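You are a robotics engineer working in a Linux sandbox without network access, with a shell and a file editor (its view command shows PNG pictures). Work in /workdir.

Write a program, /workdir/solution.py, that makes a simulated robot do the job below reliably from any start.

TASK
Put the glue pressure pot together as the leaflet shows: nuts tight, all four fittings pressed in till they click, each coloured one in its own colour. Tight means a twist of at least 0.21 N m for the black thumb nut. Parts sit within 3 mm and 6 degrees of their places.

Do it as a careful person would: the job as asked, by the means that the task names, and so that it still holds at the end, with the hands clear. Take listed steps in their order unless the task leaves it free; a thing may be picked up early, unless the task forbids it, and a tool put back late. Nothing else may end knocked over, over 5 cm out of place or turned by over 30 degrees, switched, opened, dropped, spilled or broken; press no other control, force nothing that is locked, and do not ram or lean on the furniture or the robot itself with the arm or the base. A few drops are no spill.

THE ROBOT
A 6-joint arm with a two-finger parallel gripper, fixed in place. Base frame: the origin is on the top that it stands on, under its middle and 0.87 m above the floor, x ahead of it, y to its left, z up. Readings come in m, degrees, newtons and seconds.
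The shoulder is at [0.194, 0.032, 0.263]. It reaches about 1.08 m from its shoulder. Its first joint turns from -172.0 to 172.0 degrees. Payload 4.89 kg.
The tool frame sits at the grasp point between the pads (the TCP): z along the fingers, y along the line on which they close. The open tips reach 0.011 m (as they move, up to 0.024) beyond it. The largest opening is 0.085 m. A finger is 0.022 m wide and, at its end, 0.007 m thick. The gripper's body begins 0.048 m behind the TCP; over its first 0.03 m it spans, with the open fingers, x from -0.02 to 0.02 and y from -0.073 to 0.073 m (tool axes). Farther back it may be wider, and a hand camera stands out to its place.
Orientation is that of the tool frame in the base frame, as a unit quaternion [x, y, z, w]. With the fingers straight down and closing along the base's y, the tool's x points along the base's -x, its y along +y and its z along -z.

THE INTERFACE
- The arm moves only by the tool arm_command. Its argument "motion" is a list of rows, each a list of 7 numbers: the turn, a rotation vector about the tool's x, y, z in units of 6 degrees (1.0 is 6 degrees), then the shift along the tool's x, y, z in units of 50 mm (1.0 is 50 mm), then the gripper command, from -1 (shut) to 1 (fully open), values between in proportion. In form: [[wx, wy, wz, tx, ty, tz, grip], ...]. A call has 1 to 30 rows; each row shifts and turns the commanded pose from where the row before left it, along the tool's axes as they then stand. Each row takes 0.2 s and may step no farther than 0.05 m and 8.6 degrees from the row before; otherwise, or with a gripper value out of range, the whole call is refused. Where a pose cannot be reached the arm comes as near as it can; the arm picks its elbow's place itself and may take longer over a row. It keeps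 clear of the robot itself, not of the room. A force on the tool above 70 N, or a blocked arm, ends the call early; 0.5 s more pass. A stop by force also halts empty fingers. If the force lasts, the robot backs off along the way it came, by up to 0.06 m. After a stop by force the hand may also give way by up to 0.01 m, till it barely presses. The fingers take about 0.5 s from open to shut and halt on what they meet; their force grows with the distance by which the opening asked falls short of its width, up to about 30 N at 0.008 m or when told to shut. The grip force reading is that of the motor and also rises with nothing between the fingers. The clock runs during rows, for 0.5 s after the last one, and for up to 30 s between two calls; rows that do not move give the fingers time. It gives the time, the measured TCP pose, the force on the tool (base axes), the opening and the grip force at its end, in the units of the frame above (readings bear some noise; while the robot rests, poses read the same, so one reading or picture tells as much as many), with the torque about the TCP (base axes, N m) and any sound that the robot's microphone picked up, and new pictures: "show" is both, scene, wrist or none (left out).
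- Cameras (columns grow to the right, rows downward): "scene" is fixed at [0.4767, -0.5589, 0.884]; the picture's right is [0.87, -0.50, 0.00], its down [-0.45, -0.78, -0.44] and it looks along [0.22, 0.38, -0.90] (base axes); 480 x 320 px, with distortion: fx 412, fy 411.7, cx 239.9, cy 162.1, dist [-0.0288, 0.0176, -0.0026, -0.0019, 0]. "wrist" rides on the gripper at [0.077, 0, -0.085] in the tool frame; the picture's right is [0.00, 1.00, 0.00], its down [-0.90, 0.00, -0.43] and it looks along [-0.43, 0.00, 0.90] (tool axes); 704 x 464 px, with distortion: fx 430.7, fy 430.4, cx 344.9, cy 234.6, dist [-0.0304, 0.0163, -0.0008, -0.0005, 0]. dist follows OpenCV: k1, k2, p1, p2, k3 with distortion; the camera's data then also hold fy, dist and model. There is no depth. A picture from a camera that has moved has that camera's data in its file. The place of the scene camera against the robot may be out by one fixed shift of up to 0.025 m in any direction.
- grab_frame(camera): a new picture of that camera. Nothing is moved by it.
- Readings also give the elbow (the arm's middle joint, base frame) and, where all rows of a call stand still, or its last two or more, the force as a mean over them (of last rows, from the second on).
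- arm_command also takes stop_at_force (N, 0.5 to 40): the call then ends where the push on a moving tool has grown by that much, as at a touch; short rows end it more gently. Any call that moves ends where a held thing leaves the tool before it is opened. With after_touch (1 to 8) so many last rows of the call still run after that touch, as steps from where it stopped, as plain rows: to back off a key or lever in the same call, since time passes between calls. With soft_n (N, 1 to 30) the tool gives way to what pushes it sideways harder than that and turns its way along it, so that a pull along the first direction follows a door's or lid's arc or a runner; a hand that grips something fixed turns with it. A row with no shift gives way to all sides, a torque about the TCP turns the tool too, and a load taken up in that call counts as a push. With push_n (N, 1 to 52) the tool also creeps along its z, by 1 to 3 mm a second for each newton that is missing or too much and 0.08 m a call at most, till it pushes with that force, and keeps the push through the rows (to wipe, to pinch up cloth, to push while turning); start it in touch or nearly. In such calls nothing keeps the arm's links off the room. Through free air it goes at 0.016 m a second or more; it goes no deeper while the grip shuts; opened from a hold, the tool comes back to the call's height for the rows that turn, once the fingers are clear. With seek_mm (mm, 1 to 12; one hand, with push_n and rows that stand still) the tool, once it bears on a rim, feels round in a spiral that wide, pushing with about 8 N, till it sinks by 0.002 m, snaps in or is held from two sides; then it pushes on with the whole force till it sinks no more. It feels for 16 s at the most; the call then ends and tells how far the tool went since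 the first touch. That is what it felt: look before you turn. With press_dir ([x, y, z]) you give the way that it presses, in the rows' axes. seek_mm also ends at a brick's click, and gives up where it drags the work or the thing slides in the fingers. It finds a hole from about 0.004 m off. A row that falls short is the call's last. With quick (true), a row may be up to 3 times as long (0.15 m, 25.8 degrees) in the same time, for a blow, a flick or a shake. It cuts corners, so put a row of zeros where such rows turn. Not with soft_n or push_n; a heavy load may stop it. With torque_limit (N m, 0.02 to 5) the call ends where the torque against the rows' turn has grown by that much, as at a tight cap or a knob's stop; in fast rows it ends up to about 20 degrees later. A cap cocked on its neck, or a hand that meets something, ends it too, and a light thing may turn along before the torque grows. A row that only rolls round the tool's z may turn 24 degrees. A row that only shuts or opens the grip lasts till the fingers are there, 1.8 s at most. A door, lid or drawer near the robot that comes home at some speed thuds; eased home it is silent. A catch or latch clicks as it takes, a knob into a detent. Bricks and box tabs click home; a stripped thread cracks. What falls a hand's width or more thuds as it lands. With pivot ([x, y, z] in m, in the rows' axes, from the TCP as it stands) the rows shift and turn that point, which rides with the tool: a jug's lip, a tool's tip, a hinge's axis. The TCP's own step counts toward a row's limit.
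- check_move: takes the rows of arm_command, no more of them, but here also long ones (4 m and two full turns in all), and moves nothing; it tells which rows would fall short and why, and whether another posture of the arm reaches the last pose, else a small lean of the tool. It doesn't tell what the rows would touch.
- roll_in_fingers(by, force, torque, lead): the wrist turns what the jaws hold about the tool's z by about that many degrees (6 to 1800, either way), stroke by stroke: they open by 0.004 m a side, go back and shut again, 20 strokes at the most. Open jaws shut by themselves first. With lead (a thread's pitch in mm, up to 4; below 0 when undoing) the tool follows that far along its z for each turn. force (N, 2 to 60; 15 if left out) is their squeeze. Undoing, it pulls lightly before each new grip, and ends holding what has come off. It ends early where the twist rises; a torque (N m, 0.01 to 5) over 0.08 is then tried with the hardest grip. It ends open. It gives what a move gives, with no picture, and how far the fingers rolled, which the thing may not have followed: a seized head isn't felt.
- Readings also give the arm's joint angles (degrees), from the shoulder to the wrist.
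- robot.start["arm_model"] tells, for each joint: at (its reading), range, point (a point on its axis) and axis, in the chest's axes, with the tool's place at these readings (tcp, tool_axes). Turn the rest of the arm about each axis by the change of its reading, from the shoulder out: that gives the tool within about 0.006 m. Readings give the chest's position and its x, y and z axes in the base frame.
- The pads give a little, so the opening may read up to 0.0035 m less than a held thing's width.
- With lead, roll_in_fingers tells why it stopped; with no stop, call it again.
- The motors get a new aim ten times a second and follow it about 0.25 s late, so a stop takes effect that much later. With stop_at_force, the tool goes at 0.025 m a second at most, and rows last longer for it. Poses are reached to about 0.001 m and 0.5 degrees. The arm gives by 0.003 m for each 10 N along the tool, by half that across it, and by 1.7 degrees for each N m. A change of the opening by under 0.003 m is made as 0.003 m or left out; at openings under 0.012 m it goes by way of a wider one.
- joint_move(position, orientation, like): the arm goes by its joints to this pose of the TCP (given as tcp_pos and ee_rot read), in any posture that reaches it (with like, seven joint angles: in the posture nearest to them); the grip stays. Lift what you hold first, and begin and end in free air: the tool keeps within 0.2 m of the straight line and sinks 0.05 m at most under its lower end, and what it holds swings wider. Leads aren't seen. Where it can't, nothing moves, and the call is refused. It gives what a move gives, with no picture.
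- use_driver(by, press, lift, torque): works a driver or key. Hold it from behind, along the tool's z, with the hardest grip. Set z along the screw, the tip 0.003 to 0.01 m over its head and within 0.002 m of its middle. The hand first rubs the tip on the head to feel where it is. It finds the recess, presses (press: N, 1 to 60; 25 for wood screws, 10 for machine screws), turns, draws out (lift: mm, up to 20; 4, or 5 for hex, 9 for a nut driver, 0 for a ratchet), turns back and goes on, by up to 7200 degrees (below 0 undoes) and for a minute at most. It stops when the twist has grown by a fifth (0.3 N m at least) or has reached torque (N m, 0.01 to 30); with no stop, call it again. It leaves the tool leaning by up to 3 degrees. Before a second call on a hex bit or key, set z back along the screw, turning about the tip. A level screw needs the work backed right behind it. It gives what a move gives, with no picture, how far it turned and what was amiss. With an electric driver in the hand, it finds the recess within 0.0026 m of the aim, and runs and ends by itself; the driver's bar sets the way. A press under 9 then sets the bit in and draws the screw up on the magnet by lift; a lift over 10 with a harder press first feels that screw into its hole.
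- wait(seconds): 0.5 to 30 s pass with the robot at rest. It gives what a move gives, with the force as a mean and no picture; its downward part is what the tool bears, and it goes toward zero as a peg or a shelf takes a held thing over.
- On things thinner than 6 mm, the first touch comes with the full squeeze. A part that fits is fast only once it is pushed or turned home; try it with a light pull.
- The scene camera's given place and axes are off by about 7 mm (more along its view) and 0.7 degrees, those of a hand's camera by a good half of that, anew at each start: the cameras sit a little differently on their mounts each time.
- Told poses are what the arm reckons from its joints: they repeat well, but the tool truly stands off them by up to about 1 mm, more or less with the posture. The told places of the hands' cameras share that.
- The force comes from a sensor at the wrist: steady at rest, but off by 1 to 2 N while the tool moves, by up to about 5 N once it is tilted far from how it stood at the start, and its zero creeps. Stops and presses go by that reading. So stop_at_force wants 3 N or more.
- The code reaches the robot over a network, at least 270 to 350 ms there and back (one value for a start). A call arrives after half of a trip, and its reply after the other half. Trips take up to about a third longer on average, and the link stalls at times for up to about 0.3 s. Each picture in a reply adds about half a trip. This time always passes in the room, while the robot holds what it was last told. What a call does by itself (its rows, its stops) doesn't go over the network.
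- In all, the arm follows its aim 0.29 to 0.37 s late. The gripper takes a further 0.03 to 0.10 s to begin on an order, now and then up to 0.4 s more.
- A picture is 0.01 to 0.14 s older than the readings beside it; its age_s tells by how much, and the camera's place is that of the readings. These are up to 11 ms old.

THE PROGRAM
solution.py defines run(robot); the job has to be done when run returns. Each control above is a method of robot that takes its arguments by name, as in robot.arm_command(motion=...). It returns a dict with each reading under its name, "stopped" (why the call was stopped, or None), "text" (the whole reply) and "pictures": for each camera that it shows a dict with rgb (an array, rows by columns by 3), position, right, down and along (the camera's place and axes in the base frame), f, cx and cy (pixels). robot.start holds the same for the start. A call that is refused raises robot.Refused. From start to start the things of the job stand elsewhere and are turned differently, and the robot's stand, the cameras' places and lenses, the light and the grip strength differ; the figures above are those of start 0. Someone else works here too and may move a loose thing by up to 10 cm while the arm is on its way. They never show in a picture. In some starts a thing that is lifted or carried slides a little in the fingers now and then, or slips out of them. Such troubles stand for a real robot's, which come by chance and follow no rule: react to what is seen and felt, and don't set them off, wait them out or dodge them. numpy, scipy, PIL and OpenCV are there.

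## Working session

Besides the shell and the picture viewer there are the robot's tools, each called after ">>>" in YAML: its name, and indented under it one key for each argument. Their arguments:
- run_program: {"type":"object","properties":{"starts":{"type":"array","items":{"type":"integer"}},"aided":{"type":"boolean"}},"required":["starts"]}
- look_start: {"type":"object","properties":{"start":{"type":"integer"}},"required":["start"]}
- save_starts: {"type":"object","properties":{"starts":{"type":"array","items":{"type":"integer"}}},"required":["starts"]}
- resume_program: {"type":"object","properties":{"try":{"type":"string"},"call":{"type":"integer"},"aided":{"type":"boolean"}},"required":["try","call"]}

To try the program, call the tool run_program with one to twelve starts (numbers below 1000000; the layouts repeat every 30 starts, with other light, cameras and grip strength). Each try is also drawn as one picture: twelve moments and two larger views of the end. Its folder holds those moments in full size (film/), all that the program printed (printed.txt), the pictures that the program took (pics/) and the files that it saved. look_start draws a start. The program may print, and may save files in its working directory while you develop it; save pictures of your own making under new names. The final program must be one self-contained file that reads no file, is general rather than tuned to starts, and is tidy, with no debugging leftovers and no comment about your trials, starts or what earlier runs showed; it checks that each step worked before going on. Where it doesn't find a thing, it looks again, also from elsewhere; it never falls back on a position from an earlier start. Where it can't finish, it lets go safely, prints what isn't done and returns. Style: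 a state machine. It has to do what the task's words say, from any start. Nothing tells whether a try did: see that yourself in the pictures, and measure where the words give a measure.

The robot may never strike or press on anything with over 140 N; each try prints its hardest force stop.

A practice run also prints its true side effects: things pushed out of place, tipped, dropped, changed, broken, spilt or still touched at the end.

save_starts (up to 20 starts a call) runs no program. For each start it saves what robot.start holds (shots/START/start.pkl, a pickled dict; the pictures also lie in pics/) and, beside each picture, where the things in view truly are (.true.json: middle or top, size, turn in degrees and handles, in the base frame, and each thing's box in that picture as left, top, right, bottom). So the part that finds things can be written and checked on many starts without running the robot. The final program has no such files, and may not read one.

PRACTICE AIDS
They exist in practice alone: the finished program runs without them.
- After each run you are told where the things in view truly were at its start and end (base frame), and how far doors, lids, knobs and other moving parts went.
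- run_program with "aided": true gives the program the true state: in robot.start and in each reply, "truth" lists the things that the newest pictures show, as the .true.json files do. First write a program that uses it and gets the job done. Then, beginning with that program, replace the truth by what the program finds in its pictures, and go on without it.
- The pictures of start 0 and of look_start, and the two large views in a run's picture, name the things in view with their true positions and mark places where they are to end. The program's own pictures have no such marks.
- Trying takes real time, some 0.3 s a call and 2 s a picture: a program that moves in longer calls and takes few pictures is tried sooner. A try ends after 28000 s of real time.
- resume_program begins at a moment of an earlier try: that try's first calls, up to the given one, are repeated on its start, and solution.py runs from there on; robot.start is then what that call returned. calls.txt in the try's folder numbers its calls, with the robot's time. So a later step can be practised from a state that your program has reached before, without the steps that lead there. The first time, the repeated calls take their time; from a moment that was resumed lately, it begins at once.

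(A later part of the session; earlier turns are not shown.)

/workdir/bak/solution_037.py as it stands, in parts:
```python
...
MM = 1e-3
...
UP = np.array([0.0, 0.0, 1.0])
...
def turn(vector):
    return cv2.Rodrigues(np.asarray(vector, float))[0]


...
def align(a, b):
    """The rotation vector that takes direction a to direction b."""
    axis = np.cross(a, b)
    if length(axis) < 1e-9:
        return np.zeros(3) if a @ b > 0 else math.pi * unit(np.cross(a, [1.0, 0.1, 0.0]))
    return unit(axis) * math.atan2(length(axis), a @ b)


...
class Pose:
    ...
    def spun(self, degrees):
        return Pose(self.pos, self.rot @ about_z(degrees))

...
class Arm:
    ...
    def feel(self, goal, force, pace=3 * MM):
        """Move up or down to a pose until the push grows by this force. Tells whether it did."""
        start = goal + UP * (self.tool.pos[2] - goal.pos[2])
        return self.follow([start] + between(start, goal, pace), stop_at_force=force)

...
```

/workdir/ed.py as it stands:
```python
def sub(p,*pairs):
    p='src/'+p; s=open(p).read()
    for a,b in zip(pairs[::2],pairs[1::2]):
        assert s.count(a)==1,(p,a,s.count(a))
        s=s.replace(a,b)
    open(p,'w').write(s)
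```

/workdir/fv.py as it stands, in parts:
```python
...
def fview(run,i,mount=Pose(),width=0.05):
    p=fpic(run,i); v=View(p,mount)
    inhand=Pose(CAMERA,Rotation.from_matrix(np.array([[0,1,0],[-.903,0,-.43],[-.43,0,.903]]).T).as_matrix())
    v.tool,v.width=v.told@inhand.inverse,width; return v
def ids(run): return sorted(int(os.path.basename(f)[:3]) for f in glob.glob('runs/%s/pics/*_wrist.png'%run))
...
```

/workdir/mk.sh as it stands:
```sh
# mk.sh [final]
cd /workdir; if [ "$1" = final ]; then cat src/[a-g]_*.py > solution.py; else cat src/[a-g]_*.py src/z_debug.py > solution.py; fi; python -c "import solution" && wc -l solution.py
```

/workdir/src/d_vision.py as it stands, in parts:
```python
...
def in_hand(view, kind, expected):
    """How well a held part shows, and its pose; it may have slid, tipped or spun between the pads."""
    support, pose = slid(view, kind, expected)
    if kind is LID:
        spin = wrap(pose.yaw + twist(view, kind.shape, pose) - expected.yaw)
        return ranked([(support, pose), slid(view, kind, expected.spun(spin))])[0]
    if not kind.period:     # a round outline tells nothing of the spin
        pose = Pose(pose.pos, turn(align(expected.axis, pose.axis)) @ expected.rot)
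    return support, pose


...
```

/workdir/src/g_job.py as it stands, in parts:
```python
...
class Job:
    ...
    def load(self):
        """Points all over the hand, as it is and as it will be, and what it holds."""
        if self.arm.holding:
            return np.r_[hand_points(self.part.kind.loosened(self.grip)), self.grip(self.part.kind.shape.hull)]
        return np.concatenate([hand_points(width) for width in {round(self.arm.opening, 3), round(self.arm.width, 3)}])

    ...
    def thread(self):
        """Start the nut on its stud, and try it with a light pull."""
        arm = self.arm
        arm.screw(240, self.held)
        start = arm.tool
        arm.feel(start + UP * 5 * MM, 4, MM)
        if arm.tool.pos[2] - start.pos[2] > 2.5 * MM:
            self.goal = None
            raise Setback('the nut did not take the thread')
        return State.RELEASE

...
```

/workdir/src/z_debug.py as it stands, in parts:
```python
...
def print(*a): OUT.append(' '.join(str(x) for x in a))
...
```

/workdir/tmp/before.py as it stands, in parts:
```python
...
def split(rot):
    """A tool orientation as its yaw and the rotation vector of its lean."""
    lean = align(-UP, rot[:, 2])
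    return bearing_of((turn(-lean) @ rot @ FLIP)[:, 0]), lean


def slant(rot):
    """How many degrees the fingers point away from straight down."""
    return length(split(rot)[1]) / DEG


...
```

View /workdir/tmp/o.png

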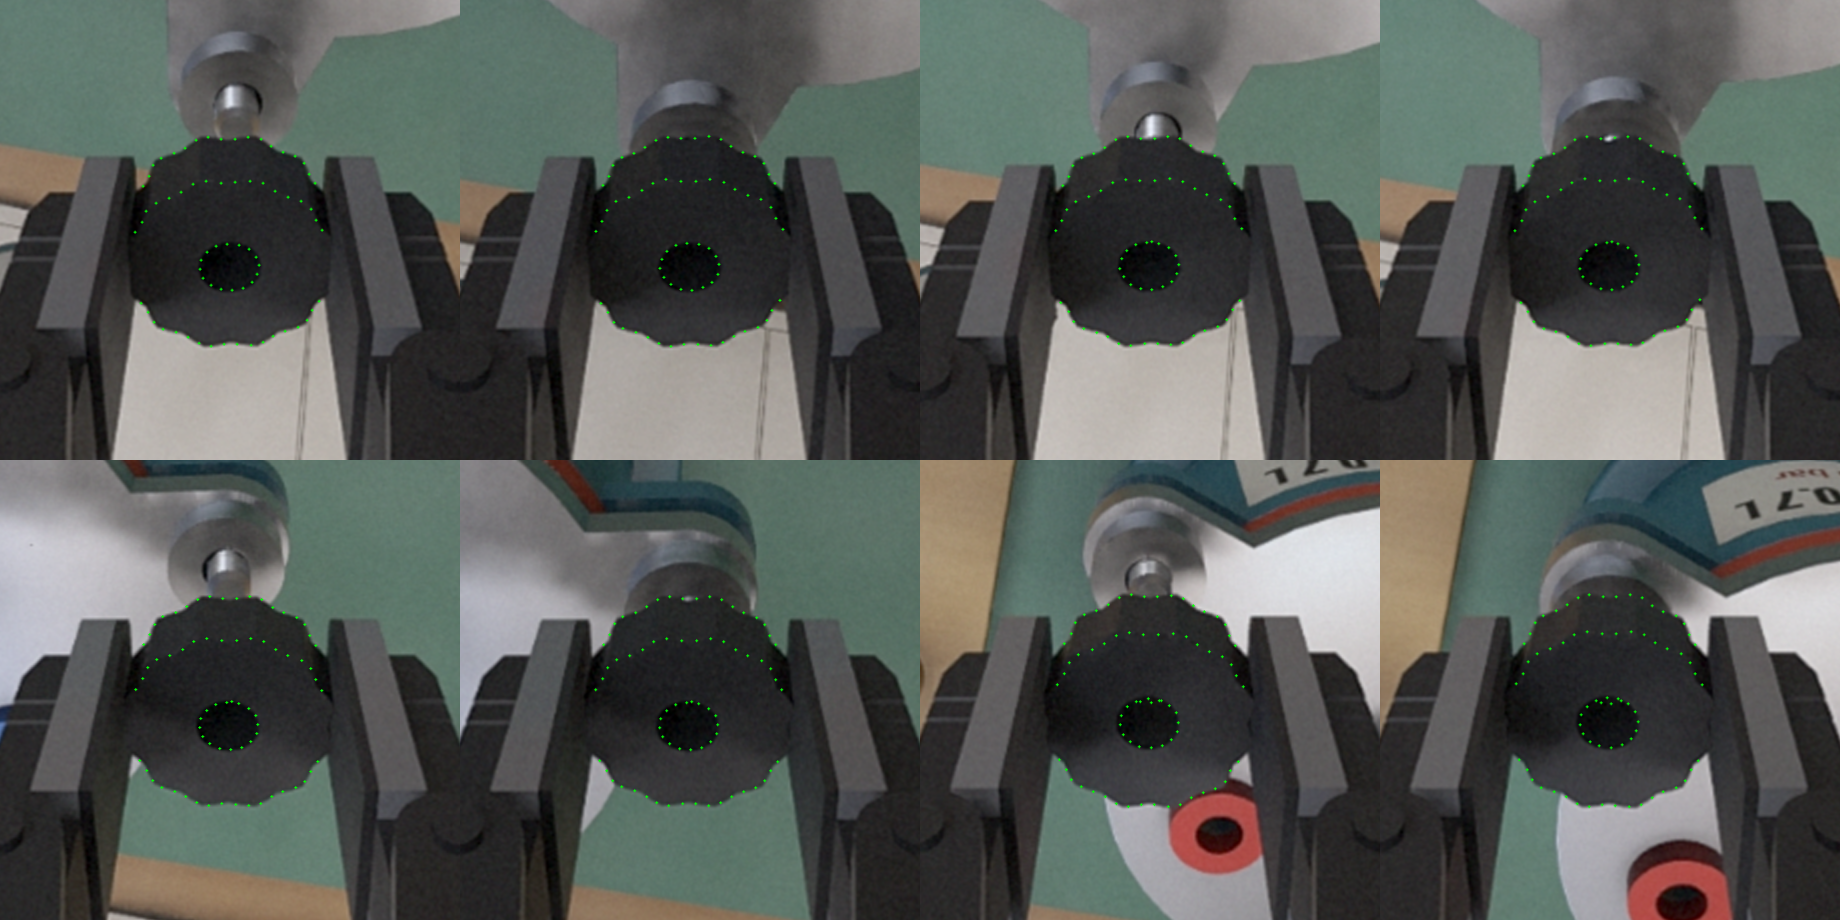

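```bash
cd /workdir && sed -n '100,165p' runs/037_start92/calls.txt | awk '{printf "%s %.1f | ", $1, $2-p; p=$2}'; echo; cat src/z_debug.py; cat mkres2.py
```

```text
100 472.6 | 101 5.6 | 102 5.2 | 103 5.6 | 104 2.3 | 105 1.6 | 106 2.1 | 107 5.3 | 108 3.1 | 109 3.5 | 110 6.9 | 111 2.2 | 112 1.5 | 113 1.6 | 114 7.6 | 115 1.2 | 116 5.0 | 117 7.0 | 118 1.7 | 119 4.6 | 120 7.5 | 121 7.4 | 122 4.6 | 123 4.2 | 124 4.4 | 125 35.7 | 126 2.6 | 127 2.1 | 128 1.9 | 129 5.8 | 130 3.2 | 131 3.1 | 132 1.5 | 133 1.8 | 134 6.1 | 135 6.3 | 136 4.4 | 137 4.3 | 138 4.4 | 139 17.7 | 140 2.9 | 141 1.6 | 142 2.2 | 143 5.1 | 144 3.1 | 145 3.1 | 146 1.5 | 147 1.6 | 148 6.3 | 149 6.3 | 150 4.4 | 151 4.2 | 152 4.4 | 153 16.4 | 154 2.4 | 155 1.6 | 156 2.2 | 157 5.0 | 158 3.1 | 159 3.3 | 160 6.9 | 161 2.0 | 162 1.6 | 163 1.5 | 164 7.6 | 165 1.2 | 


# ================================================================ development wrapper
import pickle, time, traceback, builtins
NM = {'pot':'pressure pot','strainer':'glue strainer','gasket':'lid gasket','lid':'pressure pot lid','washer':'thick washer','thumb nut':'black thumb nut',
      'blue regulator':'blue air regulator','black gauge':'black pressure gauge','red valve':'red safety valve','riser pipe':'brass riser pipe'}
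DROP = {} and dict(strainer=.6, gasket=.6, lid=.4, washer=.5, nut=.5, pipe=.7, regulator=.7, gauge=.7, valve=.7)
T0 = time.time(); LOG = []; TRUTH = {}; OUT = []; DBG = dict(state='', n=0, dropped=[])
def print(*a): OUT.append(' '.join(str(x) for x in a))
class Spy:
    def __init__(s, r):
        s.r, s.start, s.Refused = r, r.start, r.Refused
        s.keep('start', {}, r.start)
    def keep(s, name, kw, rep):
        e = dict(rep); e['pictures'] = {k: dict(c, rgb=cv2.imencode('.png', c['rgb'])[1]) for k, c in (rep.get('pictures') or {}).items()}
        LOG.append(dict(call=name, kw=kw, tag=DBG['state'], name=DBG.get('kind'), reply=e))
        for n in {t['name'] for t in rep.get('truth') or []}: TRUTH[n] = [t for t in rep['truth'] if t['name'] == n]
    def __getattr__(s, name):
        def f(**kw):
            job = DBG['job']
            assert len(LOG) < 620 and time.time() - T0 < 3300, 'test cap'
            if DROP and name == 'arm_command' and DBG['state'] == 'carry' and job.step not in DBG['dropped']:
                DBG['dropped'].append(job.step)
                if DBG['rng'].random() < DROP.get(job.step.kind.name.split()[-1], 0):
                    rows = [list(r) for r in kw['motion'][:min(len(kw['motion']), int(DBG['rng'].integers(7, 12)))]]
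                    for r in rows[-2:]: r[6] = min(1.0, 2 * (job.arm.holding + 8 * MM) / WIDEST - 1)
                    s.keep(name, dict(motion=rows), s.r.arm_command(motion=rows, show='none'))
                    kw = dict(motion=[[0] * 6 + [-1]] * 3, show='both')
                    print('Forced drop of the', job.step.kind.name)
            rep = getattr(s.r, name)(**kw); s.keep(name, kw, rep)
            tx = [l[:60] for l in rep['text'].split('\n') if l.startswith(('heard', 'the tool went'))]
            if name != 'arm_command': print('      roll', rep.get('fingers rolled'), rep['stopped'], rep['wrist_torque'], rep['wrist_force'], *tx)
            elif tx or 'push_n' in kw or (rep['stopped'] and 'as much as' not in rep['stopped']): print('      ', *tx, str(rep['stopped'])[:70], rep['wrist_force'])
            return rep
        return f
def err(kind, pose):
    T = TRUTH.get(NM[kind.name])
    if not T: return ''
    c = pose(kind.shape.middle - heading(270) * {'pot': .0095, 'lid': .012}.get(kind.name, 0))
    t = min(T, key=lambda t: length(c - t['centre']))
    return 'err %s tilt %.0f/%s yaw %.0f' % (((c - t['centre']) / MM).round(1), pose.tilt, t['tilt'], wrap(pose.yaw - t['yaw'], kind.period or 360))
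def spy_on(name):
    inner = getattr(Job, name)
    def outer(s):
        DBG['state'] = name; DBG['kind'] = s.steps[0].kind.name if s.steps else None; t0 = time.process_time(); n0 = len(LOG); x = ''
        try:
            nxt = inner(s); p = s.part
            if name in ('survey', 'orient', 'take_stock', 'find_pot'): x = err(POT, s.bench.pot) + ' leaflet %d' % len(s.bench.leaflet)
            if name == 'take_stock': x += ''.join('\n      %s %s' % (q.kind.name, err(q.kind, q.pose)) for q in s.bench.loose)
            if name == 'calibrate': x = 'floor %.1f MOUNT %s' % (s.bench.floor / MM, np.r_[s.arm.mount.pos, turn_of(s.arm.mount.rot)].round(5).tolist())
            if name in ('locate', 'search', 'approach') and p: x = '%s %s' % (p.middle.round(3), err(p.kind, p.pose))
            if name == 'approach': x += ' stage %d yaw %.0f lean %.0f' % (s.stage, split(s.goal.rot)[0], slant(s.goal.rot))
            if name == 'grasp': x = 'w %.1f grip %.0f' % (s.arm.width / MM, s.arm.reply['grasp_force'])
            if name == 'aim' and s.goal: x = 'held %s | pot %s | yaw %.0f lean %.0f' % (err(p.kind, s.held), err(POT, s.bench.pot), split(s.goal.rot)[0], slant(s.goal.rot))
            if name in ('seat', 'thread', 'press'): x = 'at %s F %s' % (((s.held.pos - s.goal(s.grip.pos)) / MM).round(1), s.arm.reply['wrist_force'])
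            if name == 'check':
                x = 'miss %s %s' % (min(((p.pose.pos - k.pose.pos) / MM for k in STEPS if k.kind is p.kind), key=length).round(1), err(p.kind, s.bench.pot @ p.pose))
            return nxt
        finally:
            if name not in ('next_step', 'back_off', 'carry', 'release'): print('%-9s %-8s #%d t%.0f c%.1f %s %s' % (name, (DBG['kind'] or '').split()[-1:] and DBG['kind'].split()[-1], len(LOG) - 1, s.arm.reply['t'], time.process_time() - t0, ' '.join(NOTES), x))
            NOTES.clear()
    setattr(Job, name, outer)
NOTES = []; SALT = 2
_give_up = Job.give_up
def give_up(s):
    nxt = _give_up(s)
    if DROP and s.steps and s.step.kind is not LID and s.bench.homes and s.fallback is not State.TIGHTEN:
        print('Skipped the', s.step.kind.name); s.rise(); kind = s.steps.pop(0).kind
        if kind in (WASHER, NUT): s.tightened = True; s.steps = [k for k in s.steps if k.kind not in (NUT, WASHER)]
        return State.NEXT_STEP
    return nxt
Job.give_up = give_up
_next_step = Job.next_step
def next_step(s):
    if DROP and s.steps and DBG['rng'].random() < 0.12:
        print('Forced shift of the pot'); s.bench.pot = s.bench.pot.spun(DBG['rng'].normal() * 5) + heading(DBG['rng'].uniform(0, 360)) * 0.022
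    return _next_step(s)
Job.next_step = next_step
for st in State: spy_on(st.name.lower())
def noting(name, fmt, states):
    inner = globals()[name]
    def outer(*a, **k):
        r = inner(*a, **k)
        if DBG['state'] in states: NOTES.append(fmt(r))
        return r
    globals()[name] = outer
noting('identify', lambda r: 'r%.2f' % r[0], ('locate',))
noting('in_hand', lambda r: 'h%.2f' % r[0], ('aim',))
_support = View.support
def support(s, shape, pose, others=()):
    r = _support(s, shape, pose, others)
    if len(others) or DBG['state'] in ('approach', 'calibrate'): NOTES.append('s%.2f' % r.mean())
    return r
View.support = support
def run(robot):
    np.set_printoptions(suppress=True)
    try:
        DBG['rng'] = np.random.default_rng(int(abs(robot.start['tcp_pos'][0]) * 1e4 + robot.start['pictures']['scene']['rgb'].sum()) + SALT)
        DBG['job'] = job = Job(Spy(robot)); job.run()
        DBG['state'] = 'end'; job.arm.follow([job.arm.tool], 'both')
    except Exception:
        print(traceback.format_exc())
    finally:
        pickle.dump(LOG, open('log.pkl', 'wb'))
        open('out.txt', 'w').write('\n'.join(OUT) + '\n')
        builtins.print('\n'.join(l[:70] for l in OUT if l[:1].isupper())[-250:])
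# resume hook for a final run, from the offline world of its layout
from wd import *
import base64
RUN,n=sys.argv[1],int(sys.argv[2]); j=world(n); b=j.bench; lid=[h for h in b.homes if h.kind is LID][0]
t=[t for t in json.load(open('shots/%d/pics/000_scene.true.json'%n))['things'] if t['name']=='pressure pot lid'][0]
M=fmount(RUN,t['centre'],t['yaw']); cast=fview(RUN,1).balance(); upto(j,STRAINER)
P=lambda p:(p.pos.tolist(),p.rot.tolist()); Q=lambda ps:[(p.kind.name,P(p.pose)) for p in ps]; st=j.robot.start
S=dict(model=st['arm_model'],chest=list(st['chest position']),mount=P(M),floor=float(b.floor),pot=P(b.pot),fitted=[],loose=Q(b.loose),homes=Q(b.homes),leaflet=b.leaflet.round(3).tolist(),left=len(j.steps),tightened=False,cast=cast.tolist())
print(S['mount'][0],S['cast'],st['chest position'],len(b.loose))
src=open('tmp/resume.py').read().split('\n')
src[1]="S = pickle.loads(__import__('base64').b64decode(%r))"%base64.b64encode(pickle.dumps(S,2)).decode()
txt='\n'.join(src).replace("Job.__init__ = init","    s.arm.cast = np.array(S['cast'], 'f4')\nJob.__init__ = init").replace('[0.65, -0.05, 0]','[0.75, -0.25, 0]').replace("lambda s: State.FINISH","lambda s: State.FINISH if s.step.kind is LID else _ns(s)")
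open('tmp/resume2.py','w').write(txt)
```

```bash
cd /workdir && awk '{printf "%s %.1f | ", $1, $2-p; p=$2}' runs/037_start92/calls.txt | cut -c1-2300; echo; head -3 runs/037_start92/calls.txt; tail -2 runs/037_start92/calls.txt; ls runs/037_start92/pics | tail -2; ls runs/037_start92/film
```

```text
1 5.0 | 2 11.1 | 3 3.6 | 4 4.0 | 5 3.9 | 6 4.4 | 7 4.4 | 8 3.9 | 9 4.8 | 10 16.4 | 11 1.4 | 12 12.7 | 13 8.9 | 14 11.5 | 15 11.0 | 16 11.0 | 17 5.7 | 18 27.6 | 19 5.3 | 20 4.8 | 21 2.5 | 22 2.2 | 23 2.0 | 24 4.0 | 25 4.6 | 26 2.9 | 27 1.5 | 28 1.8 | 29 3.2 | 30 4.8 | 31 5.2 | 32 8.3 | 33 1.5 | 34 5.5 | 35 5.5 | 36 4.2 | 37 4.0 | 38 3.8 | 39 23.3 | 40 2.2 | 41 1.6 | 42 2.1 | 43 5.5 | 44 7.2 | 45 6.2 | 46 1.5 | 47 1.8 | 48 3.4 | 49 5.9 | 50 5.2 | 51 7.4 | 52 2.5 | 53 1.6 | 54 1.9 | 55 5.3 | 56 3.3 | 57 5.1 | 58 1.5 | 59 1.6 | 60 3.8 | 61 4.9 | 62 5.3 | 63 5.8 | 64 2.2 | 65 1.6 | 66 1.9 | 67 4.7 | 68 2.3 | 69 2.4 | 70 18.6 | 71 1.6 | 72 1.5 | 73 1.6 | 74 3.4 | 75 5.2 | 76 5.2 | 77 5.8 | 78 2.2 | 79 1.6 | 80 1.9 | 81 4.0 | 82 2.4 | 83 3.4 | 84 1.6 | 85 1.5 | 86 3.5 | 87 4.7 | 88 5.3 | 89 6.2 | 90 2.1 | 91 1.6 | 92 1.9 | 93 5.3 | 94 2.3 | 95 2.6 | 96 7.0 | 97 1.7 | 98 1.7 | 99 1.6 | 100 3.7 | 101 5.6 | 102 5.2 | 103 5.6 | 104 2.3 | 105 1.6 | 106 2.1 | 107 5.3 | 108 3.1 | 109 3.5 | 110 6.9 | 111 2.2 | 112 1.5 | 113 1.6 | 114 7.6 | 115 1.2 | 116 5.0 | 117 7.0 | 118 1.7 | 119 4.6 | 120 7.5 | 121 7.4 | 122 4.6 | 123 4.2 | 124 4.4 | 125 35.7 | 126 2.6 | 127 2.1 | 128 1.9 | 129 5.8 | 130 3.2 | 131 3.1 | 132 1.5 | 133 1.8 | 134 6.1 | 135 6.3 | 136 4.4 | 137 4.3 | 138 4.4 | 139 17.7 | 140 2.9 | 141 1.6 | 142 2.2 | 143 5.1 | 144 3.1 | 145 3.1 | 146 1.5 | 147 1.6 | 148 6.3 | 149 6.3 | 150 4.4 | 151 4.2 | 152 4.4 | 153 16.4 | 154 2.4 | 155 1.6 | 156 2.2 | 157 5.0 | 158 3.1 | 159 3.3 | 160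 6.9 | 161 2.0 | 162 1.6 | 163 1.5 | 164 7.6 | 165 1.2 | 166 5.9 | 167 5.2 | 168 4.6 | 169 2.4 | 170 1.9 | 171 2.0 | 172 4.6 | 173 3.0 | 174 3.2 | 175 7.7 | 176 1.9 | 177 1.5 | 178 1.6 | 179 7.6 | 180 1.2 | 181 5.8 | 182 5.2 | 183 5.1 | 184 2.4 | 185 1.5 | 186 2.0 | 187 6.2 | 188 3.2 | 189 3.2 | 190 6.9 | 191 2.0 | 192 1.5 | 193 1.6 | 194 7.6 | 195 1.1 | 196 3.8 | 197 2.8 | 198 61.3 | 199 62.3 | 200 16.6 | 201 1.6 | 202 4.9 | 203 2.7 | 204 61.0 | 205 60.7 | 206 16.7 | 207 1.6 | 208 5.5 | 209 2.9 | 210 60.5 | 211 64.5 | 212 15.1 | 213 1.6 | 214 5.9 | 215 2.9 | 216 12.3 | 217 1.7 | 218 3.4 | 219 2.9 | 220 15.2 | 221 1.5 | 222 3.5 | 223 2.9 | 224 15.2 | 225 1.5 | 226 3.5 | 227 2.9 | 228 12.7 | 229 1.5 | 230 3.5 | 231 2.7 | 232 11.8 | 233 1.5 | 234 3.5 | 235 2.7 | 236 12.4 | 237 1.5 | 238 3.6 | 2

1 5.0 s arm_command
2 16.1 s arm_command
3 19.7 s arm_command
303 1684.3 s arm_command
304 1685.6 s arm_command
352_wrist.json
352_wrist.png
00_0s.png
01_40s.png
02_118s.png
03_181s.png
04_271s.png
05_345s.png
06_503s.png
07_644s.png
08_890s.png
09_1164s.png
10_1556s.png
11_1686s.png
```

```bash
cd /workdir && cat > solution.py <<'E'
import numpy as np
def show(tag, r): print(tag, r['t'], r['tcp_pos'], r['wrist_force'], r['wrist_torque'], r['gripper_width'], r['stopped'])
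def run(robot):
    show('start', robot.start)
    g = -1 if robot.start['gripper_width'] < 0.031 else -0.13
    show('rest', robot.arm_command(motion=[[0]*6+[g]]*3, show='wrist'))
    for k in range(5):
        show('up', robot.arm_command(motion=[[0,0,0,0,0,-0.02,g],[0]*6+[g],[0]*6+[g]], show='wrist' if k == 4 else 'none'))
E
```

```text
(no output)
```

>>> resume_program:
  try: "037_start92"
  call: 110

```text
start 92: the program ran to its end; ended at 524 s after 6 calls; force stops 0; side effects: pp nut2 is still touched; picture: runs/038_start92/film.png
truly, at the start (base frame, m): pressure pot middle [0.77, -0.239, -0.061], turned -48.0 degrees; glue strainer middle [0.854, -0.348, -0.084], turned -45.0 degrees; lid gasket middle [0.981, -0.412, -0.118], turned -45.0 degrees; pressure pot lid middle [0.54, 0.025, -0.107], turned -42.0 degrees; thick washer middle [0.586, -0.121, -0.118], turned -42.0 degrees; thick washer middle [0.628, -0.075, -0.118], turned -42.0 degrees; thick washer middle [0.67, -0.029, -0.118], turned -42.0 degrees; black thumb nut middle [0.403, -0.043, -0.113], turned -42.0 degrees; black thumb nut middle [0.454, -0.089, -0.113], turned -42.0 degrees; black thumb nut middle [0.504, -0.134, -0.113], turned -42.0 degrees; blue air regulator middle [0.798, -0.412, -0.089], turned -45.0 degrees; black pressure gauge middle [0.858, -0.472, -0.097], turned -45.0 degrees; red safety valve middle [0.918, -0.532, -0.095], turned -45.0 degrees; brass riser pipe middle [0.914, -0.288, -0.068], turned -45.0 degrees; lid board middle [0.534, -0.033, -0.126], turned -42.0 degrees
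truly, at the end (base frame, m): pressure pot middle [0.77, -0.236, -0.061], turned -47.0 degrees; lid gasket middle [0.763, -0.242, -0.021], turned 26.0 degrees; pressure pot lid middle [0.772, -0.235, -0.002], turned -47.0 degrees; thick washer middle [0.819, -0.191, -0.005], turned -35.0 degrees; thick washer middle [0.691, -0.22, -0.005], turned -44.0 degrees; thick washer middle [0.78, -0.316, -0.005], turned -33.0 degrees; black thumb nut middle [0.403, -0.043, -0.113], turned -42.0 degrees; black thumb nut middle [0.454, -0.089, -0.113], turned -42.0 degrees; black thumb nut middle [0.817, -0.19, 0.018], turned 152.0 degrees; blue air regulator middle [0.798, -0.412, -0.089], turned -45.0 degrees; black pressure gauge middle [0.858, -0.472, -0.097], turned -45.0 degrees; red safety valve middle [0.918, -0.532, -0.095], turned -45.0 degrees; brass riser pipe middle [0.914, -0.288, -0.068], turned -45.0 degrees; pressure pot leaflet middle [0.943, 0.01, 0.003], turned -48.0 degrees; fittings board middle [0.918, -0.412, -0.111], turned -45.0 degrees; lid board middle [0.534, -0.033, -0.126], turned -42.0 degrees
start 513.8 [0.8202, -0.1901, 0.0335] [-0.7, -0.2, 4.9] [0.09, 0.04, -0.01] 0.028 None
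rest 515.4 [0.8202, -0.19, 0.0335] [-0.4, -0.6, 5.1] [0.12, 0.02, -0.02] 0.028 None
up 517.1 [0.8203, -0.19, 0.0335] [-0.5, -0.8, 3.8] [0.14, 0.03, -0.02] 0.028 None
up 518.7 [0.8204, -0.19, 0.0335] [-0.3, -0.4, 3.6] [0.08, 0.01, -0.02] 0.028 None
up 520.2 [0.8203, -0.19, 0.0336] [-0.2, -0.6, 1.2] [0.12, 0.03, -0.02] 0.028 None
up 521.8 [0.8201, -0.1909, 0.0346] [-0.4, 0.0, 0.1] [0.0, -0.02, -0.01] 0.028 None
up 523.3 [0.8202, -0.1898, 0.0356] [-0.3, -0.1, -0.4] [0.01, -0.03, -0.01] 0.028 None
```

>>> resume_program:
  try: "037_start92"
  call: 111

```text
start 92: the program ran to its end; ended at 526 s after 6 calls; force stops 0; side effects: pp nut2 is still touched; picture: runs/039_start92/film.png
truly, at the start (base frame, m): pressure pot middle [0.77, -0.239, -0.061], turned -48.0 degrees; glue strainer middle [0.854, -0.348, -0.084], turned -45.0 degrees; lid gasket middle [0.981, -0.412, -0.118], turned -45.0 degrees; pressure pot lid middle [0.54, 0.025, -0.107], turned -42.0 degrees; thick washer middle [0.586, -0.121, -0.118], turned -42.0 degrees; thick washer middle [0.628, -0.075, -0.118], turned -42.0 degrees; thick washer middle [0.67, -0.029, -0.118], turned -42.0 degrees; black thumb nut middle [0.403, -0.043, -0.113], turned -42.0 degrees; black thumb nut middle [0.454, -0.089, -0.113], turned -42.0 degrees; black thumb nut middle [0.504, -0.134, -0.113], turned -42.0 degrees; blue air regulator middle [0.798, -0.412, -0.089], turned -45.0 degrees; black pressure gauge middle [0.858, -0.472, -0.097], turned -45.0 degrees; red safety valve middle [0.918, -0.532, -0.095], turned -45.0 degrees; brass riser pipe middle [0.914, -0.288, -0.068], turned -45.0 degrees; lid board middle [0.534, -0.033, -0.126], turned -42.0 degrees
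truly, at the end (base frame, m): pressure pot middle [0.77, -0.236, -0.061], turned -47.0 degrees; lid gasket middle [0.763, -0.242, -0.021], turned 26.0 degrees; pressure pot lid middle [0.772, -0.235, -0.002], turned -47.0 degrees; thick washer middle [0.819, -0.191, -0.005], turned -35.0 degrees; thick washer middle [0.691, -0.22, -0.005], turned -44.0 degrees; thick washer middle [0.78, -0.316, -0.005], turned -33.0 degrees; black thumb nut middle [0.403, -0.043, -0.113], turned -42.0 degrees; black thumb nut middle [0.454, -0.089, -0.113], turned -42.0 degrees; black thumb nut middle [0.817, -0.19, 0.023], turned 152.0 degrees; blue air regulator middle [0.798, -0.412, -0.089], turned -45.0 degrees; black pressure gauge middle [0.858, -0.472, -0.097], turned -45.0 degrees; red safety valve middle [0.918, -0.532, -0.095], turned -45.0 degrees; brass riser pipe middle [0.914, -0.288, -0.068], turned -45.0 degrees; pressure pot leaflet middle [0.943, 0.01, 0.003], turned -48.0 degrees; fittings board middle [0.918, -0.412, -0.111], turned -45.0 degrees; lid board middle [0.534, -0.033, -0.126], turned -42.0 degrees
start 516.0 [0.8202, -0.191, 0.0355] [-0.4, -0.5, 0.2] [0.09, -0.05, -0.04] 0.028 None
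rest 517.5 [0.8202, -0.191, 0.0355] [-0.4, -0.4, 0.0] [0.07, -0.04, -0.03] 0.028 None
up 519.3 [0.82, -0.1907, 0.0365] [-0.3, -0.5, -0.2] [0.07, -0.03, -0.04] 0.028 None
up 520.9 [0.8202, -0.1898, 0.0384] [0.1, -0.4, -0.5] [0.08, 0.05, -0.02] 0.028 None
up 522.4 [0.8201, -0.1908, 0.0393] [-0.1, -0.1, -0.4] [0.02, -0.01, -0.01] 0.028 None
up 524.0 [0.8201, -0.1899, 0.0399] [-0.3, -0.3, -0.4] [0.04, -0.01, -0.01] 0.028 None
up 525.5 [0.8199, -0.19, 0.041] [-0.4, -0.5, -0.4] [0.06, -0.04, -0.01] 0.028 None
```

```bash
cd /workdir && cat > solution.py <<'E'
import numpy as np
def show(tag, r): print(tag, r['t'], r['tcp_pos'], r['wrist_force'], r['wrist_torque'], r['gripper_width'], str(r['stopped'])[:60])
def run(robot):
    show('start', robot.start)
    r = robot.arm_command(motion=[[0]*6+[-1]] + [[0,0,0,0,0,-0.02,-1]]*8, stop_at_force=10, show='wrist')
    show('pull', r)
    show('rest', robot.arm_command(motion=[[0]*6+[-1]]*3, show='none'))
    show('open', robot.arm_command(motion=[[0]*6+[-0.13]]*3, show='wrist'))
E
```

```text
(no output)
```

>>> resume_program:
  try: "037_start92"
  call: 110

```text
start 92: the program ran to its end; ended at 520 s after 3 calls; force stops 0; side effects: none; picture: runs/040_start92/film.png
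truly, at the start (base frame, m): pressure pot middle [0.77, -0.239, -0.061], turned -48.0 degrees; glue strainer middle [0.854, -0.348, -0.084], turned -45.0 degrees; lid gasket middle [0.981, -0.412, -0.118], turned -45.0 degrees; pressure pot lid middle [0.54, 0.025, -0.107], turned -42.0 degrees; thick washer middle [0.586, -0.121, -0.118], turned -42.0 degrees; thick washer middle [0.628, -0.075, -0.118], turned -42.0 degrees; thick washer middle [0.67, -0.029, -0.118], turned -42.0 degrees; black thumb nut middle [0.403, -0.043, -0.113], turned -42.0 degrees; black thumb nut middle [0.454, -0.089, -0.113], turned -42.0 degrees; black thumb nut middle [0.504, -0.134, -0.113], turned -42.0 degrees; blue air regulator middle [0.798, -0.412, -0.089], turned -45.0 degrees; black pressure gauge middle [0.858, -0.472, -0.097], turned -45.0 degrees; red safety valve middle [0.918, -0.532, -0.095], turned -45.0 degrees; brass riser pipe middle [0.914, -0.288, -0.068], turned -45.0 degrees; lid board middle [0.534, -0.033, -0.126], turned -42.0 degrees
truly, at the end (base frame, m): pressure pot middle [0.77, -0.236, -0.061], turned -47.0 degrees; lid gasket middle [0.763, -0.242, -0.021], turned 26.0 degrees; pressure pot lid middle [0.772, -0.235, -0.002], turned -47.0 degrees; thick washer middle [0.819, -0.191, -0.005], turned -35.0 degrees; thick washer middle [0.691, -0.22, -0.005], turned -44.0 degrees; thick washer middle [0.78, -0.316, -0.005], turned -33.0 degrees; black thumb nut middle [0.403, -0.043, -0.113], turned -42.0 degrees; black thumb nut middle [0.454, -0.089, -0.113], turned -42.0 degrees; black thumb nut middle [0.784, -0.205, 0.0], turned 46.0 degrees; blue air regulator middle [0.798, -0.412, -0.089], turned -45.0 degrees; black pressure gauge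 middle [0.858, -0.472, -0.097], turned -45.0 degrees; red safety valve middle [0.918, -0.532, -0.095], turned -45.0 degrees; brass riser pipe middle [0.914, -0.288, -0.068], turned -45.0 degrees; pressure pot leaflet middle [0.943, 0.01, 0.003], turned -48.0 degrees; fittings board middle [0.918, -0.412, -0.111], turned -45.0 degrees; lid board middle [0.534, -0.033, -0.126], turned -42.0 degrees
start 513.8 [0.8202, -0.1901, 0.0335] [-0.7, -0.2, 4.9] [0.09, 0.04, -0.01] 0.028 None
pull 516.6 [0.82, -0.1909, 0.0391] [-0.1, -0.1, 0.0] [0.0, 0.02, -0.01] 0.028 None
rest 518.4 [0.82, -0.1909, 0.039] [-0.1, -0.2, -0.1] [0.01, 0.01, -0.01] 0.028 None
open 520.1 [0.82, -0.1909, 0.039] [0.0, -0.3, 0.1] [0.02, 0.02, -0.01] 0.0368 None
```

>>> resume_program:
  try: "037_start92"
  call: 190

```text
start 92: the program ran to its end; ended at 880 s after 3 calls; force stops 0; side effects: none; picture: runs/041_start92/film.png
truly, at the start (base frame, m): pressure pot middle [0.77, -0.239, -0.061], turned -48.0 degrees; glue strainer middle [0.854, -0.348, -0.084], turned -45.0 degrees; lid gasket middle [0.981, -0.412, -0.118], turned -45.0 degrees; pressure pot lid middle [0.54, 0.025, -0.107], turned -42.0 degrees; thick washer middle [0.586, -0.121, -0.118], turned -42.0 degrees; thick washer middle [0.628, -0.075, -0.118], turned -42.0 degrees; thick washer middle [0.67, -0.029, -0.118], turned -42.0 degrees; black thumb nut middle [0.403, -0.043, -0.113], turned -42.0 degrees; black thumb nut middle [0.454, -0.089, -0.113], turned -42.0 degrees; black thumb nut middle [0.504, -0.134, -0.113], turned -42.0 degrees; blue air regulator middle [0.798, -0.412, -0.089], turned -45.0 degrees; black pressure gauge middle [0.858, -0.472, -0.097], turned -45.0 degrees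; red safety valve middle [0.918, -0.532, -0.095], turned -45.0 degrees; brass riser pipe middle [0.914, -0.288, -0.068], turned -45.0 degrees; lid board middle [0.534, -0.033, -0.126], turned -42.0 degrees
truly, at the end (base frame, m): pressure pot middle [0.77, -0.236, -0.061], turned -47.0 degrees; lid gasket middle [0.763, -0.242, -0.021], turned 27.0 degrees; pressure pot lid middle [0.773, -0.235, -0.002], turned -47.0 degrees; thick washer middle [0.82, -0.191, -0.005], turned -38.0 degrees; thick washer middle [0.691, -0.22, -0.005], turned -44.0 degrees; thick washer middle [0.781, -0.316, -0.005], turned -32.0 degrees; black thumb nut middle [0.78, -0.316, 0.014], turned 136.0 degrees; black thumb nut middle [0.691, -0.22, 0.014], turned 136.0 degrees; black thumb nut middle [0.819, -0.19, 0.014], turned 19.0 degrees; blue air regulator middle [0.798, -0.412, -0.089], turned -45.0 degrees; black pressure gauge middle [0.858, -0.472, -0.097], turned -45.0 degrees; red safety valve middle [0.918, -0.532, -0.095], turned -45.0 degrees; brass riser pipe middle [0.914, -0.288, -0.068], turned -45.0 degrees; fittings board middle [0.918, -0.412, -0.111], turned -45.0 degrees; pressure pot leaflet middle [0.943, 0.01, 0.003], turned -48.0 degrees; yellow cloth middle [1.156, -0.299, -0.114], its own corners [[1.128, -0.333, -0.111], [1.225, -0.393, -0.129], [1.09, -0.297, -0.119], [1.131, -0.224, -0.125]], 23% lying open
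start 872.5 [0.781, -0.3162, 0.0338] [-0.8, -4.5, 2.6] [0.07, -0.01, 0.01] 0.03 None
pull 875.7 [0.7808, -0.3163, 0.0338] [1.7, -4.2, -5.2] [0.14, 0.0, -0.04] 0.03 stopped in row 9: the force on the tool changed by as much a
rest 877.5 [0.7807, -0.3163, 0.0338] [1.1, -3.9, -5.4] [0.16, -0.05, -0.01] 0.03 None
open 880.1 [0.7808, -0.3164, 0.0337] [0.0, -0.3, 0.2] [0.03, 0.02, -0.01] 0.0368 None
```

>>> resume_program:
  try: "037_start92"
  call: 160

```text
start 92: the program ran to its end; ended at 770 s after 3 calls; force stops 0; side effects: none; picture: runs/042_start92/film.png
truly, at the start (base frame, m): pressure pot middle [0.77, -0.239, -0.061], turned -48.0 degrees; glue strainer middle [0.854, -0.348, -0.084], turned -45.0 degrees; lid gasket middle [0.981, -0.412, -0.118], turned -45.0 degrees; pressure pot lid middle [0.54, 0.025, -0.107], turned -42.0 degrees; thick washer middle [0.586, -0.121, -0.118], turned -42.0 degrees; thick washer middle [0.628, -0.075, -0.118], turned -42.0 degrees; thick washer middle [0.67, -0.029, -0.118], turned -42.0 degrees; black thumb nut middle [0.403, -0.043, -0.113], turned -42.0 degrees; black thumb nut middle [0.454, -0.089, -0.113], turned -42.0 degrees; black thumb nut middle [0.504, -0.134, -0.113], turned -42.0 degrees; blue air regulator middle [0.798, -0.412, -0.089], turned -45.0 degrees; black pressure gauge middle [0.858, -0.472, -0.097], turned -45.0 degrees; red safety valve middle [0.918, -0.532, -0.095], turned -45.0 degrees; brass riser pipe middle [0.914, -0.288, -0.068], turned -45.0 degrees; lid board middle [0.534, -0.033, -0.126], turned -42.0 degrees
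truly, at the end (base frame, m): pressure pot middle [0.77, -0.234, -0.061], turned -47.0 degrees; lid gasket middle [0.763, -0.241, -0.021], turned 27.0 degrees; pressure pot lid middle [0.773, -0.233, -0.002], turned -46.0 degrees; thick washer middle [0.819, -0.188, -0.005], turned -37.0 degrees; thick washer middle [0.691, -0.219, -0.005], turned -44.0 degrees; thick washer middle [0.782, -0.314, -0.005], turned -31.0 degrees; black thumb nut middle [0.403, -0.043, -0.113], turned -42.0 degrees; black thumb nut middle [0.454, -0.089, -0.113], turned -42.0 degrees; black thumb nut middle [0.819, -0.188, 0.014], turned 19.0 degrees; blue air regulator middle [0.798, -0.412, -0.089], turned -45.0 degrees; black pressure gauge middle [0.858, -0.472, -0.097], turned -45.0 degrees; red safety valve middle [0.918, -0.532, -0.095], turned -45.0 degrees; brass riser pipe middle [0.914, -0.288, -0.068], turned -45.0 degrees; pressure pot leaflet middle [0.943, 0.01, 0.003], turned -48.0 degrees; fittings board middle [0.918, -0.412, -0.111], turned -45.0 degrees; lid board middle [0.534, -0.033, -0.126], turned -42.0 degrees
start 762.8 [0.8214, -0.1903, 0.0334] [-1.5, -4.4, 5.8] [0.0, -0.12, 0.03] 0.0276 None
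pull 765.8 [0.8202, -0.1883, 0.0337] [-2.9, 2.1, 0.7] [-0.12, -0.14, 0.0] 0.0276 stopped in row 9: the force on the tool changed by as much a
rest 767.5 [0.8202, -0.1883, 0.0336] [-3.4, 4.0, 1.4] [-0.18, -0.07, -0.03] 0.0276 None
open 769.7 [0.8203, -0.1883, 0.0336] [-0.3, -0.2, 0.7] [0.01, -0.03, -0.01] 0.0368 None
```

```bash
cd /workdir && export OMP_NUM_THREADS=1 && python - <<'E'
import glob,pickle,numpy as np
rows=[]
for f in sorted(glob.glob('runs/*/log.pkl')):
    try: L=pickle.load(open(f,'rb'))
    except Exception as e: continue
    for a,b in zip(L,L[1:]):
        if a.get('tag')=='thread' and b.get('tag')=='thread' and 'pivot' in a['kw'] and 'stop_at_force' in b['kw']:
            ra,rb=a['reply'],b['reply']
            rows.append((f[5:-8],1000*(rb['tcp_pos'][2]-ra['tcp_pos'][2]),ra['wrist_force'][2],rb['wrist_force'][2],bool(rb['stopped']),1000*np.hypot(rb['tcp_pos'][0]-ra['tcp_pos'][0],rb['tcp_pos'][1]-ra['tcp_pos'][1]),len(b['kw']['motion']),bool(ra['stopped'])))
print(len(rows)); A=np.array([r[1:] for r in rows],float)
print('rise',np.percentile(A[:,0],[0,10,50,90,97,100]).round(1)); print('F0',np.percentile(A[:,1],[0,10,50,90,100]).round(1)); print('F1',np.percentile(A[:,2],[0,10,50,90,100]).round(1)); print('stopped',A[:,3].mean(),'side',np.percentile(A[:,4],[50,90,100]).round(1))
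for r in rows:
    if r[1]>0.6: print(r)
E
```

```text
137
rise [0.  0.  0.  0.1 4.9 5.4]
F0 [0.4 2.8 4.4 5.7 6.9]
F1 [-1.9 -0.7  0.   0.8  2. ]
stopped 0.9124087591240876 side [0.  0.1 0.4]
('019_start13', 4.799999999999999, 2.0, -0.1, False, np.float64(0.19999999999997797), 7, True)
('019_start13', 5.000000000000001, 0.4, 0.4, False, np.float64(0.28284271247468595), 7, True)
('019_start13', 4.600000000000003, 1.9, 1.4, False, np.float64(0.41231056256172066), 7, True)
('019_start13', 4.799999999999999, 2.1, 1.4, False, np.float64(0.22360679775006606), 7, True)
('019_start13', 4.900000000000001, 1.4, 1.8, False, np.float64(0.39999999999995595), 7, True)
('019_start13', 5.399999999999999, 1.0, 0.4, False, np.float64(0.14142135623731356), 7, True)
('019_start13', 4.6, 1.9, 1.0, False, np.float64(0.28284271247460746), 7, True)
('019_start13', 4.0, 2.2, 0.9, False, np.float64(0.14142135623729393), 7, True)
('019_start13', 4.699999999999999, 1.8, 0.3, False, np.float64(0.22360679774995434), 7, True)
('019_start13', 4.900000000000001, 1.9, 1.3, False, np.float64(0.10000000000001674), 7, True)
('019_start13', 4.899999999999998, 2.3, 0.4, False, np.float64(0.3162277660168031), 7, True)
('020_start8', 1.7000000000000002, 5.1, -1.0, False, np.float64(0.3605551275463746), 7, False)
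```

```bash
cd /workdir && export OMP_NUM_THREADS=1 OPENBLAS_NUM_THREADS=1 && python - <<'E'
from fv import *
for run,start,end,pot in (('037_start91',-45,-26,-31),('035_start82',-44,-55,-59),('036_start4087',-45,-37,-40),('037_start92',-45,-45,-47),('037_start93',-45,-37,-37)):
    print(run,'start',start,'end',end,'pot',pot)
    for i in ids(run)[-21:-12]:
        v=fview(run,i); print('   ',i,v.tool.pos.round(3),'yaw %.1f slant %.0f'%(split(v.tool.rot)[0],slant(v.tool.rot)))
E
```

```text
037_start91 start -45 end -26 pot -31
    223 [ 0.724 -0.204  0.133] yaw -0.2 slant 0
    224 [ 0.724 -0.204  0.117] yaw -0.2 slant 1
    231 [ 0.738 -0.209  0.094] yaw -17.2 slant 18
    232 [ 0.8   -0.413 -0.004] yaw -73.8 slant 5
    233 [ 0.801 -0.411 -0.003] yaw 15.9 slant 5
    234 [ 0.798 -0.41  -0.025] yaw -30.1 slant 0
    238 [ 0.703 -0.17   0.092] yaw -15.7 slant 0
    239 [ 0.703 -0.169  0.063] yaw -15.7 slant 1
    248 [ 0.729 -0.191  0.115] yaw -16.1 slant 18
035_start82 start -44 end -55 pot -59
    222 [ 0.702 -0.212  0.133] yaw -28.6 slant 0
    223 [ 0.701 -0.211  0.117] yaw -28.6 slant 1
    230 [ 0.716 -0.216  0.094] yaw -18.3 slant 18
    231 [ 0.798 -0.414 -0.003] yaw -74.4 slant 5
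    232 [ 0.799 -0.411 -0.004] yaw 15.8 slant 5
    233 [ 0.797 -0.412 -0.026] yaw -30.0 slant 0
    237 [ 0.7   -0.171  0.09 ] yaw -44.6 slant 0
    238 [ 0.7   -0.171  0.063] yaw -45.6 slant 1
    247 [ 0.716 -0.196  0.116] yaw -16.5 slant 18
036_start4087 start -45 end -37 pot -40
    252 [ 0.708 -0.183  0.116] yaw -15.6 slant 18
    254 [ 0.845 -0.47  -0.018] yaw -75.4 slant 7
    255 [ 0.848 -0.467 -0.017] yaw 13.6 slant 8
    256 [ 0.857 -0.471 -0.044] yaw 6.4 slant 4
    260 [ 0.827 -0.432 -0.039] yaw 7.3 slant 4
    263 [ 0.676 -0.19   0.309] yaw -17.4 slant 15
    264 [ 0.76  -0.394  0.179] yaw -29.5 slant 5
    265 [ 0.868 -0.445  0.033] yaw -105.4 slant 0
    266 [ 0.842 -0.453 -0.022] yaw -50.9 slant 15
037_start92 start -45 end -45 pot -47
    293 [ 0.762 -0.244  0.116] yaw -17.7 slant 1
    299 [ 0.776 -0.248  0.093] yaw -19.1 slant 18
    304 [ 0.777 -0.248  0.092] yaw -19.3 slant 18
    305 [ 0.796 -0.416 -0.004] yaw -74.1 slant 5
    306 [ 0.798 -0.412 -0.005] yaw 15.3 slant 5
    307 [ 0.798 -0.411 -0.027] yaw -29.5 slant 0
    311 [ 0.753 -0.204  0.09 ] yaw -31.7 slant 0
    313 [ 0.753 -0.204  0.062] yaw -32.2 slant 1
    321 [ 0.772 -0.228  0.114] yaw -17.9 slant 18
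037_start93 start -45 end -37 pot -37
    253 [ 0.693 -0.222  0.131] yaw -7.1 slant 0
    254 [ 0.692 -0.222  0.117] yaw -7.1 slant 1
    263 [ 0.708 -0.227  0.093] yaw -19.3 slant 18
    264 [ 0.797 -0.414 -0.005] yaw -73.9 slant 5
    265 [ 0.8   -0.411 -0.005] yaw 15.5 slant 4
    266 [ 0.798 -0.411 -0.026] yaw -32.2 slant 0
    270 [ 0.679 -0.185  0.091] yaw -23.8 slant 0
    271 [ 0.677 -0.185  0.062] yaw -24.3 slant 0
    277 [ 0.7   -0.209  0.114] yaw -17.9 slant 18
```

```bash
cd /workdir && python - <<'E'
from ed import sub
sub('d_vision.py', '''    """How well a held part shows, and its pose; it may have slid, tipped or spun between the pads."""
''', '''    """How well a held part shows, and its pose. It may have slid or tipped between the pads, and the lid spun."""
''', '''    if not kind.period:     # a round outline tells nothing of the spin
        pose = Pose(pose.pos, turn(align(expected.axis, pose.axis)) @ expected.rot)
    return support, pose
''', '''    return support, Pose(pose.pos, turn(align(expected.axis, pose.axis)) @ expected.rot)
''')
sub('g_job.py', '''        arm.feel(start + UP * 5 * MM, 4, MM)
        if arm.tool.pos[2] - start.pos[2] > 2.5 * MM:
''', '''        arm.feel(start + UP * 7 * MM, 7, MM)
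        if arm.tool.pos[2] - start.pos[2] > MM:
''')
E
sh mk.sh final && awk 'length>120' src/[a-g]_*.py; cp -r src bak/src_043; cp solution.py bak/solution_043.py; diff bak/solution_037.py solution.py
```

```text
1816 solution.py
716c716
<     """How well a held part shows, and its pose; it may have slid, tipped or spun between the pads."""
---
>     """How well a held part shows, and its pose. It may have slid or tipped between the pads, and the lid spun."""
721,723c721
<     if not kind.period:     # a round outline tells nothing of the spin
<         pose = Pose(pose.pos, turn(align(expected.axis, pose.axis)) @ expected.rot)
<     return support, pose
---
>     return support, Pose(pose.pos, turn(align(expected.axis, pose.axis)) @ expected.rot)
1685,1686c1683,1684
<         arm.feel(start + UP * 5 * MM, 4, MM)
<         if arm.tool.pos[2] - start.pos[2] > 2.5 * MM:
---
>         arm.feel(start + UP * 7 * MM, 7, MM)
>         if arm.tool.pos[2] - start.pos[2] > MM:
```

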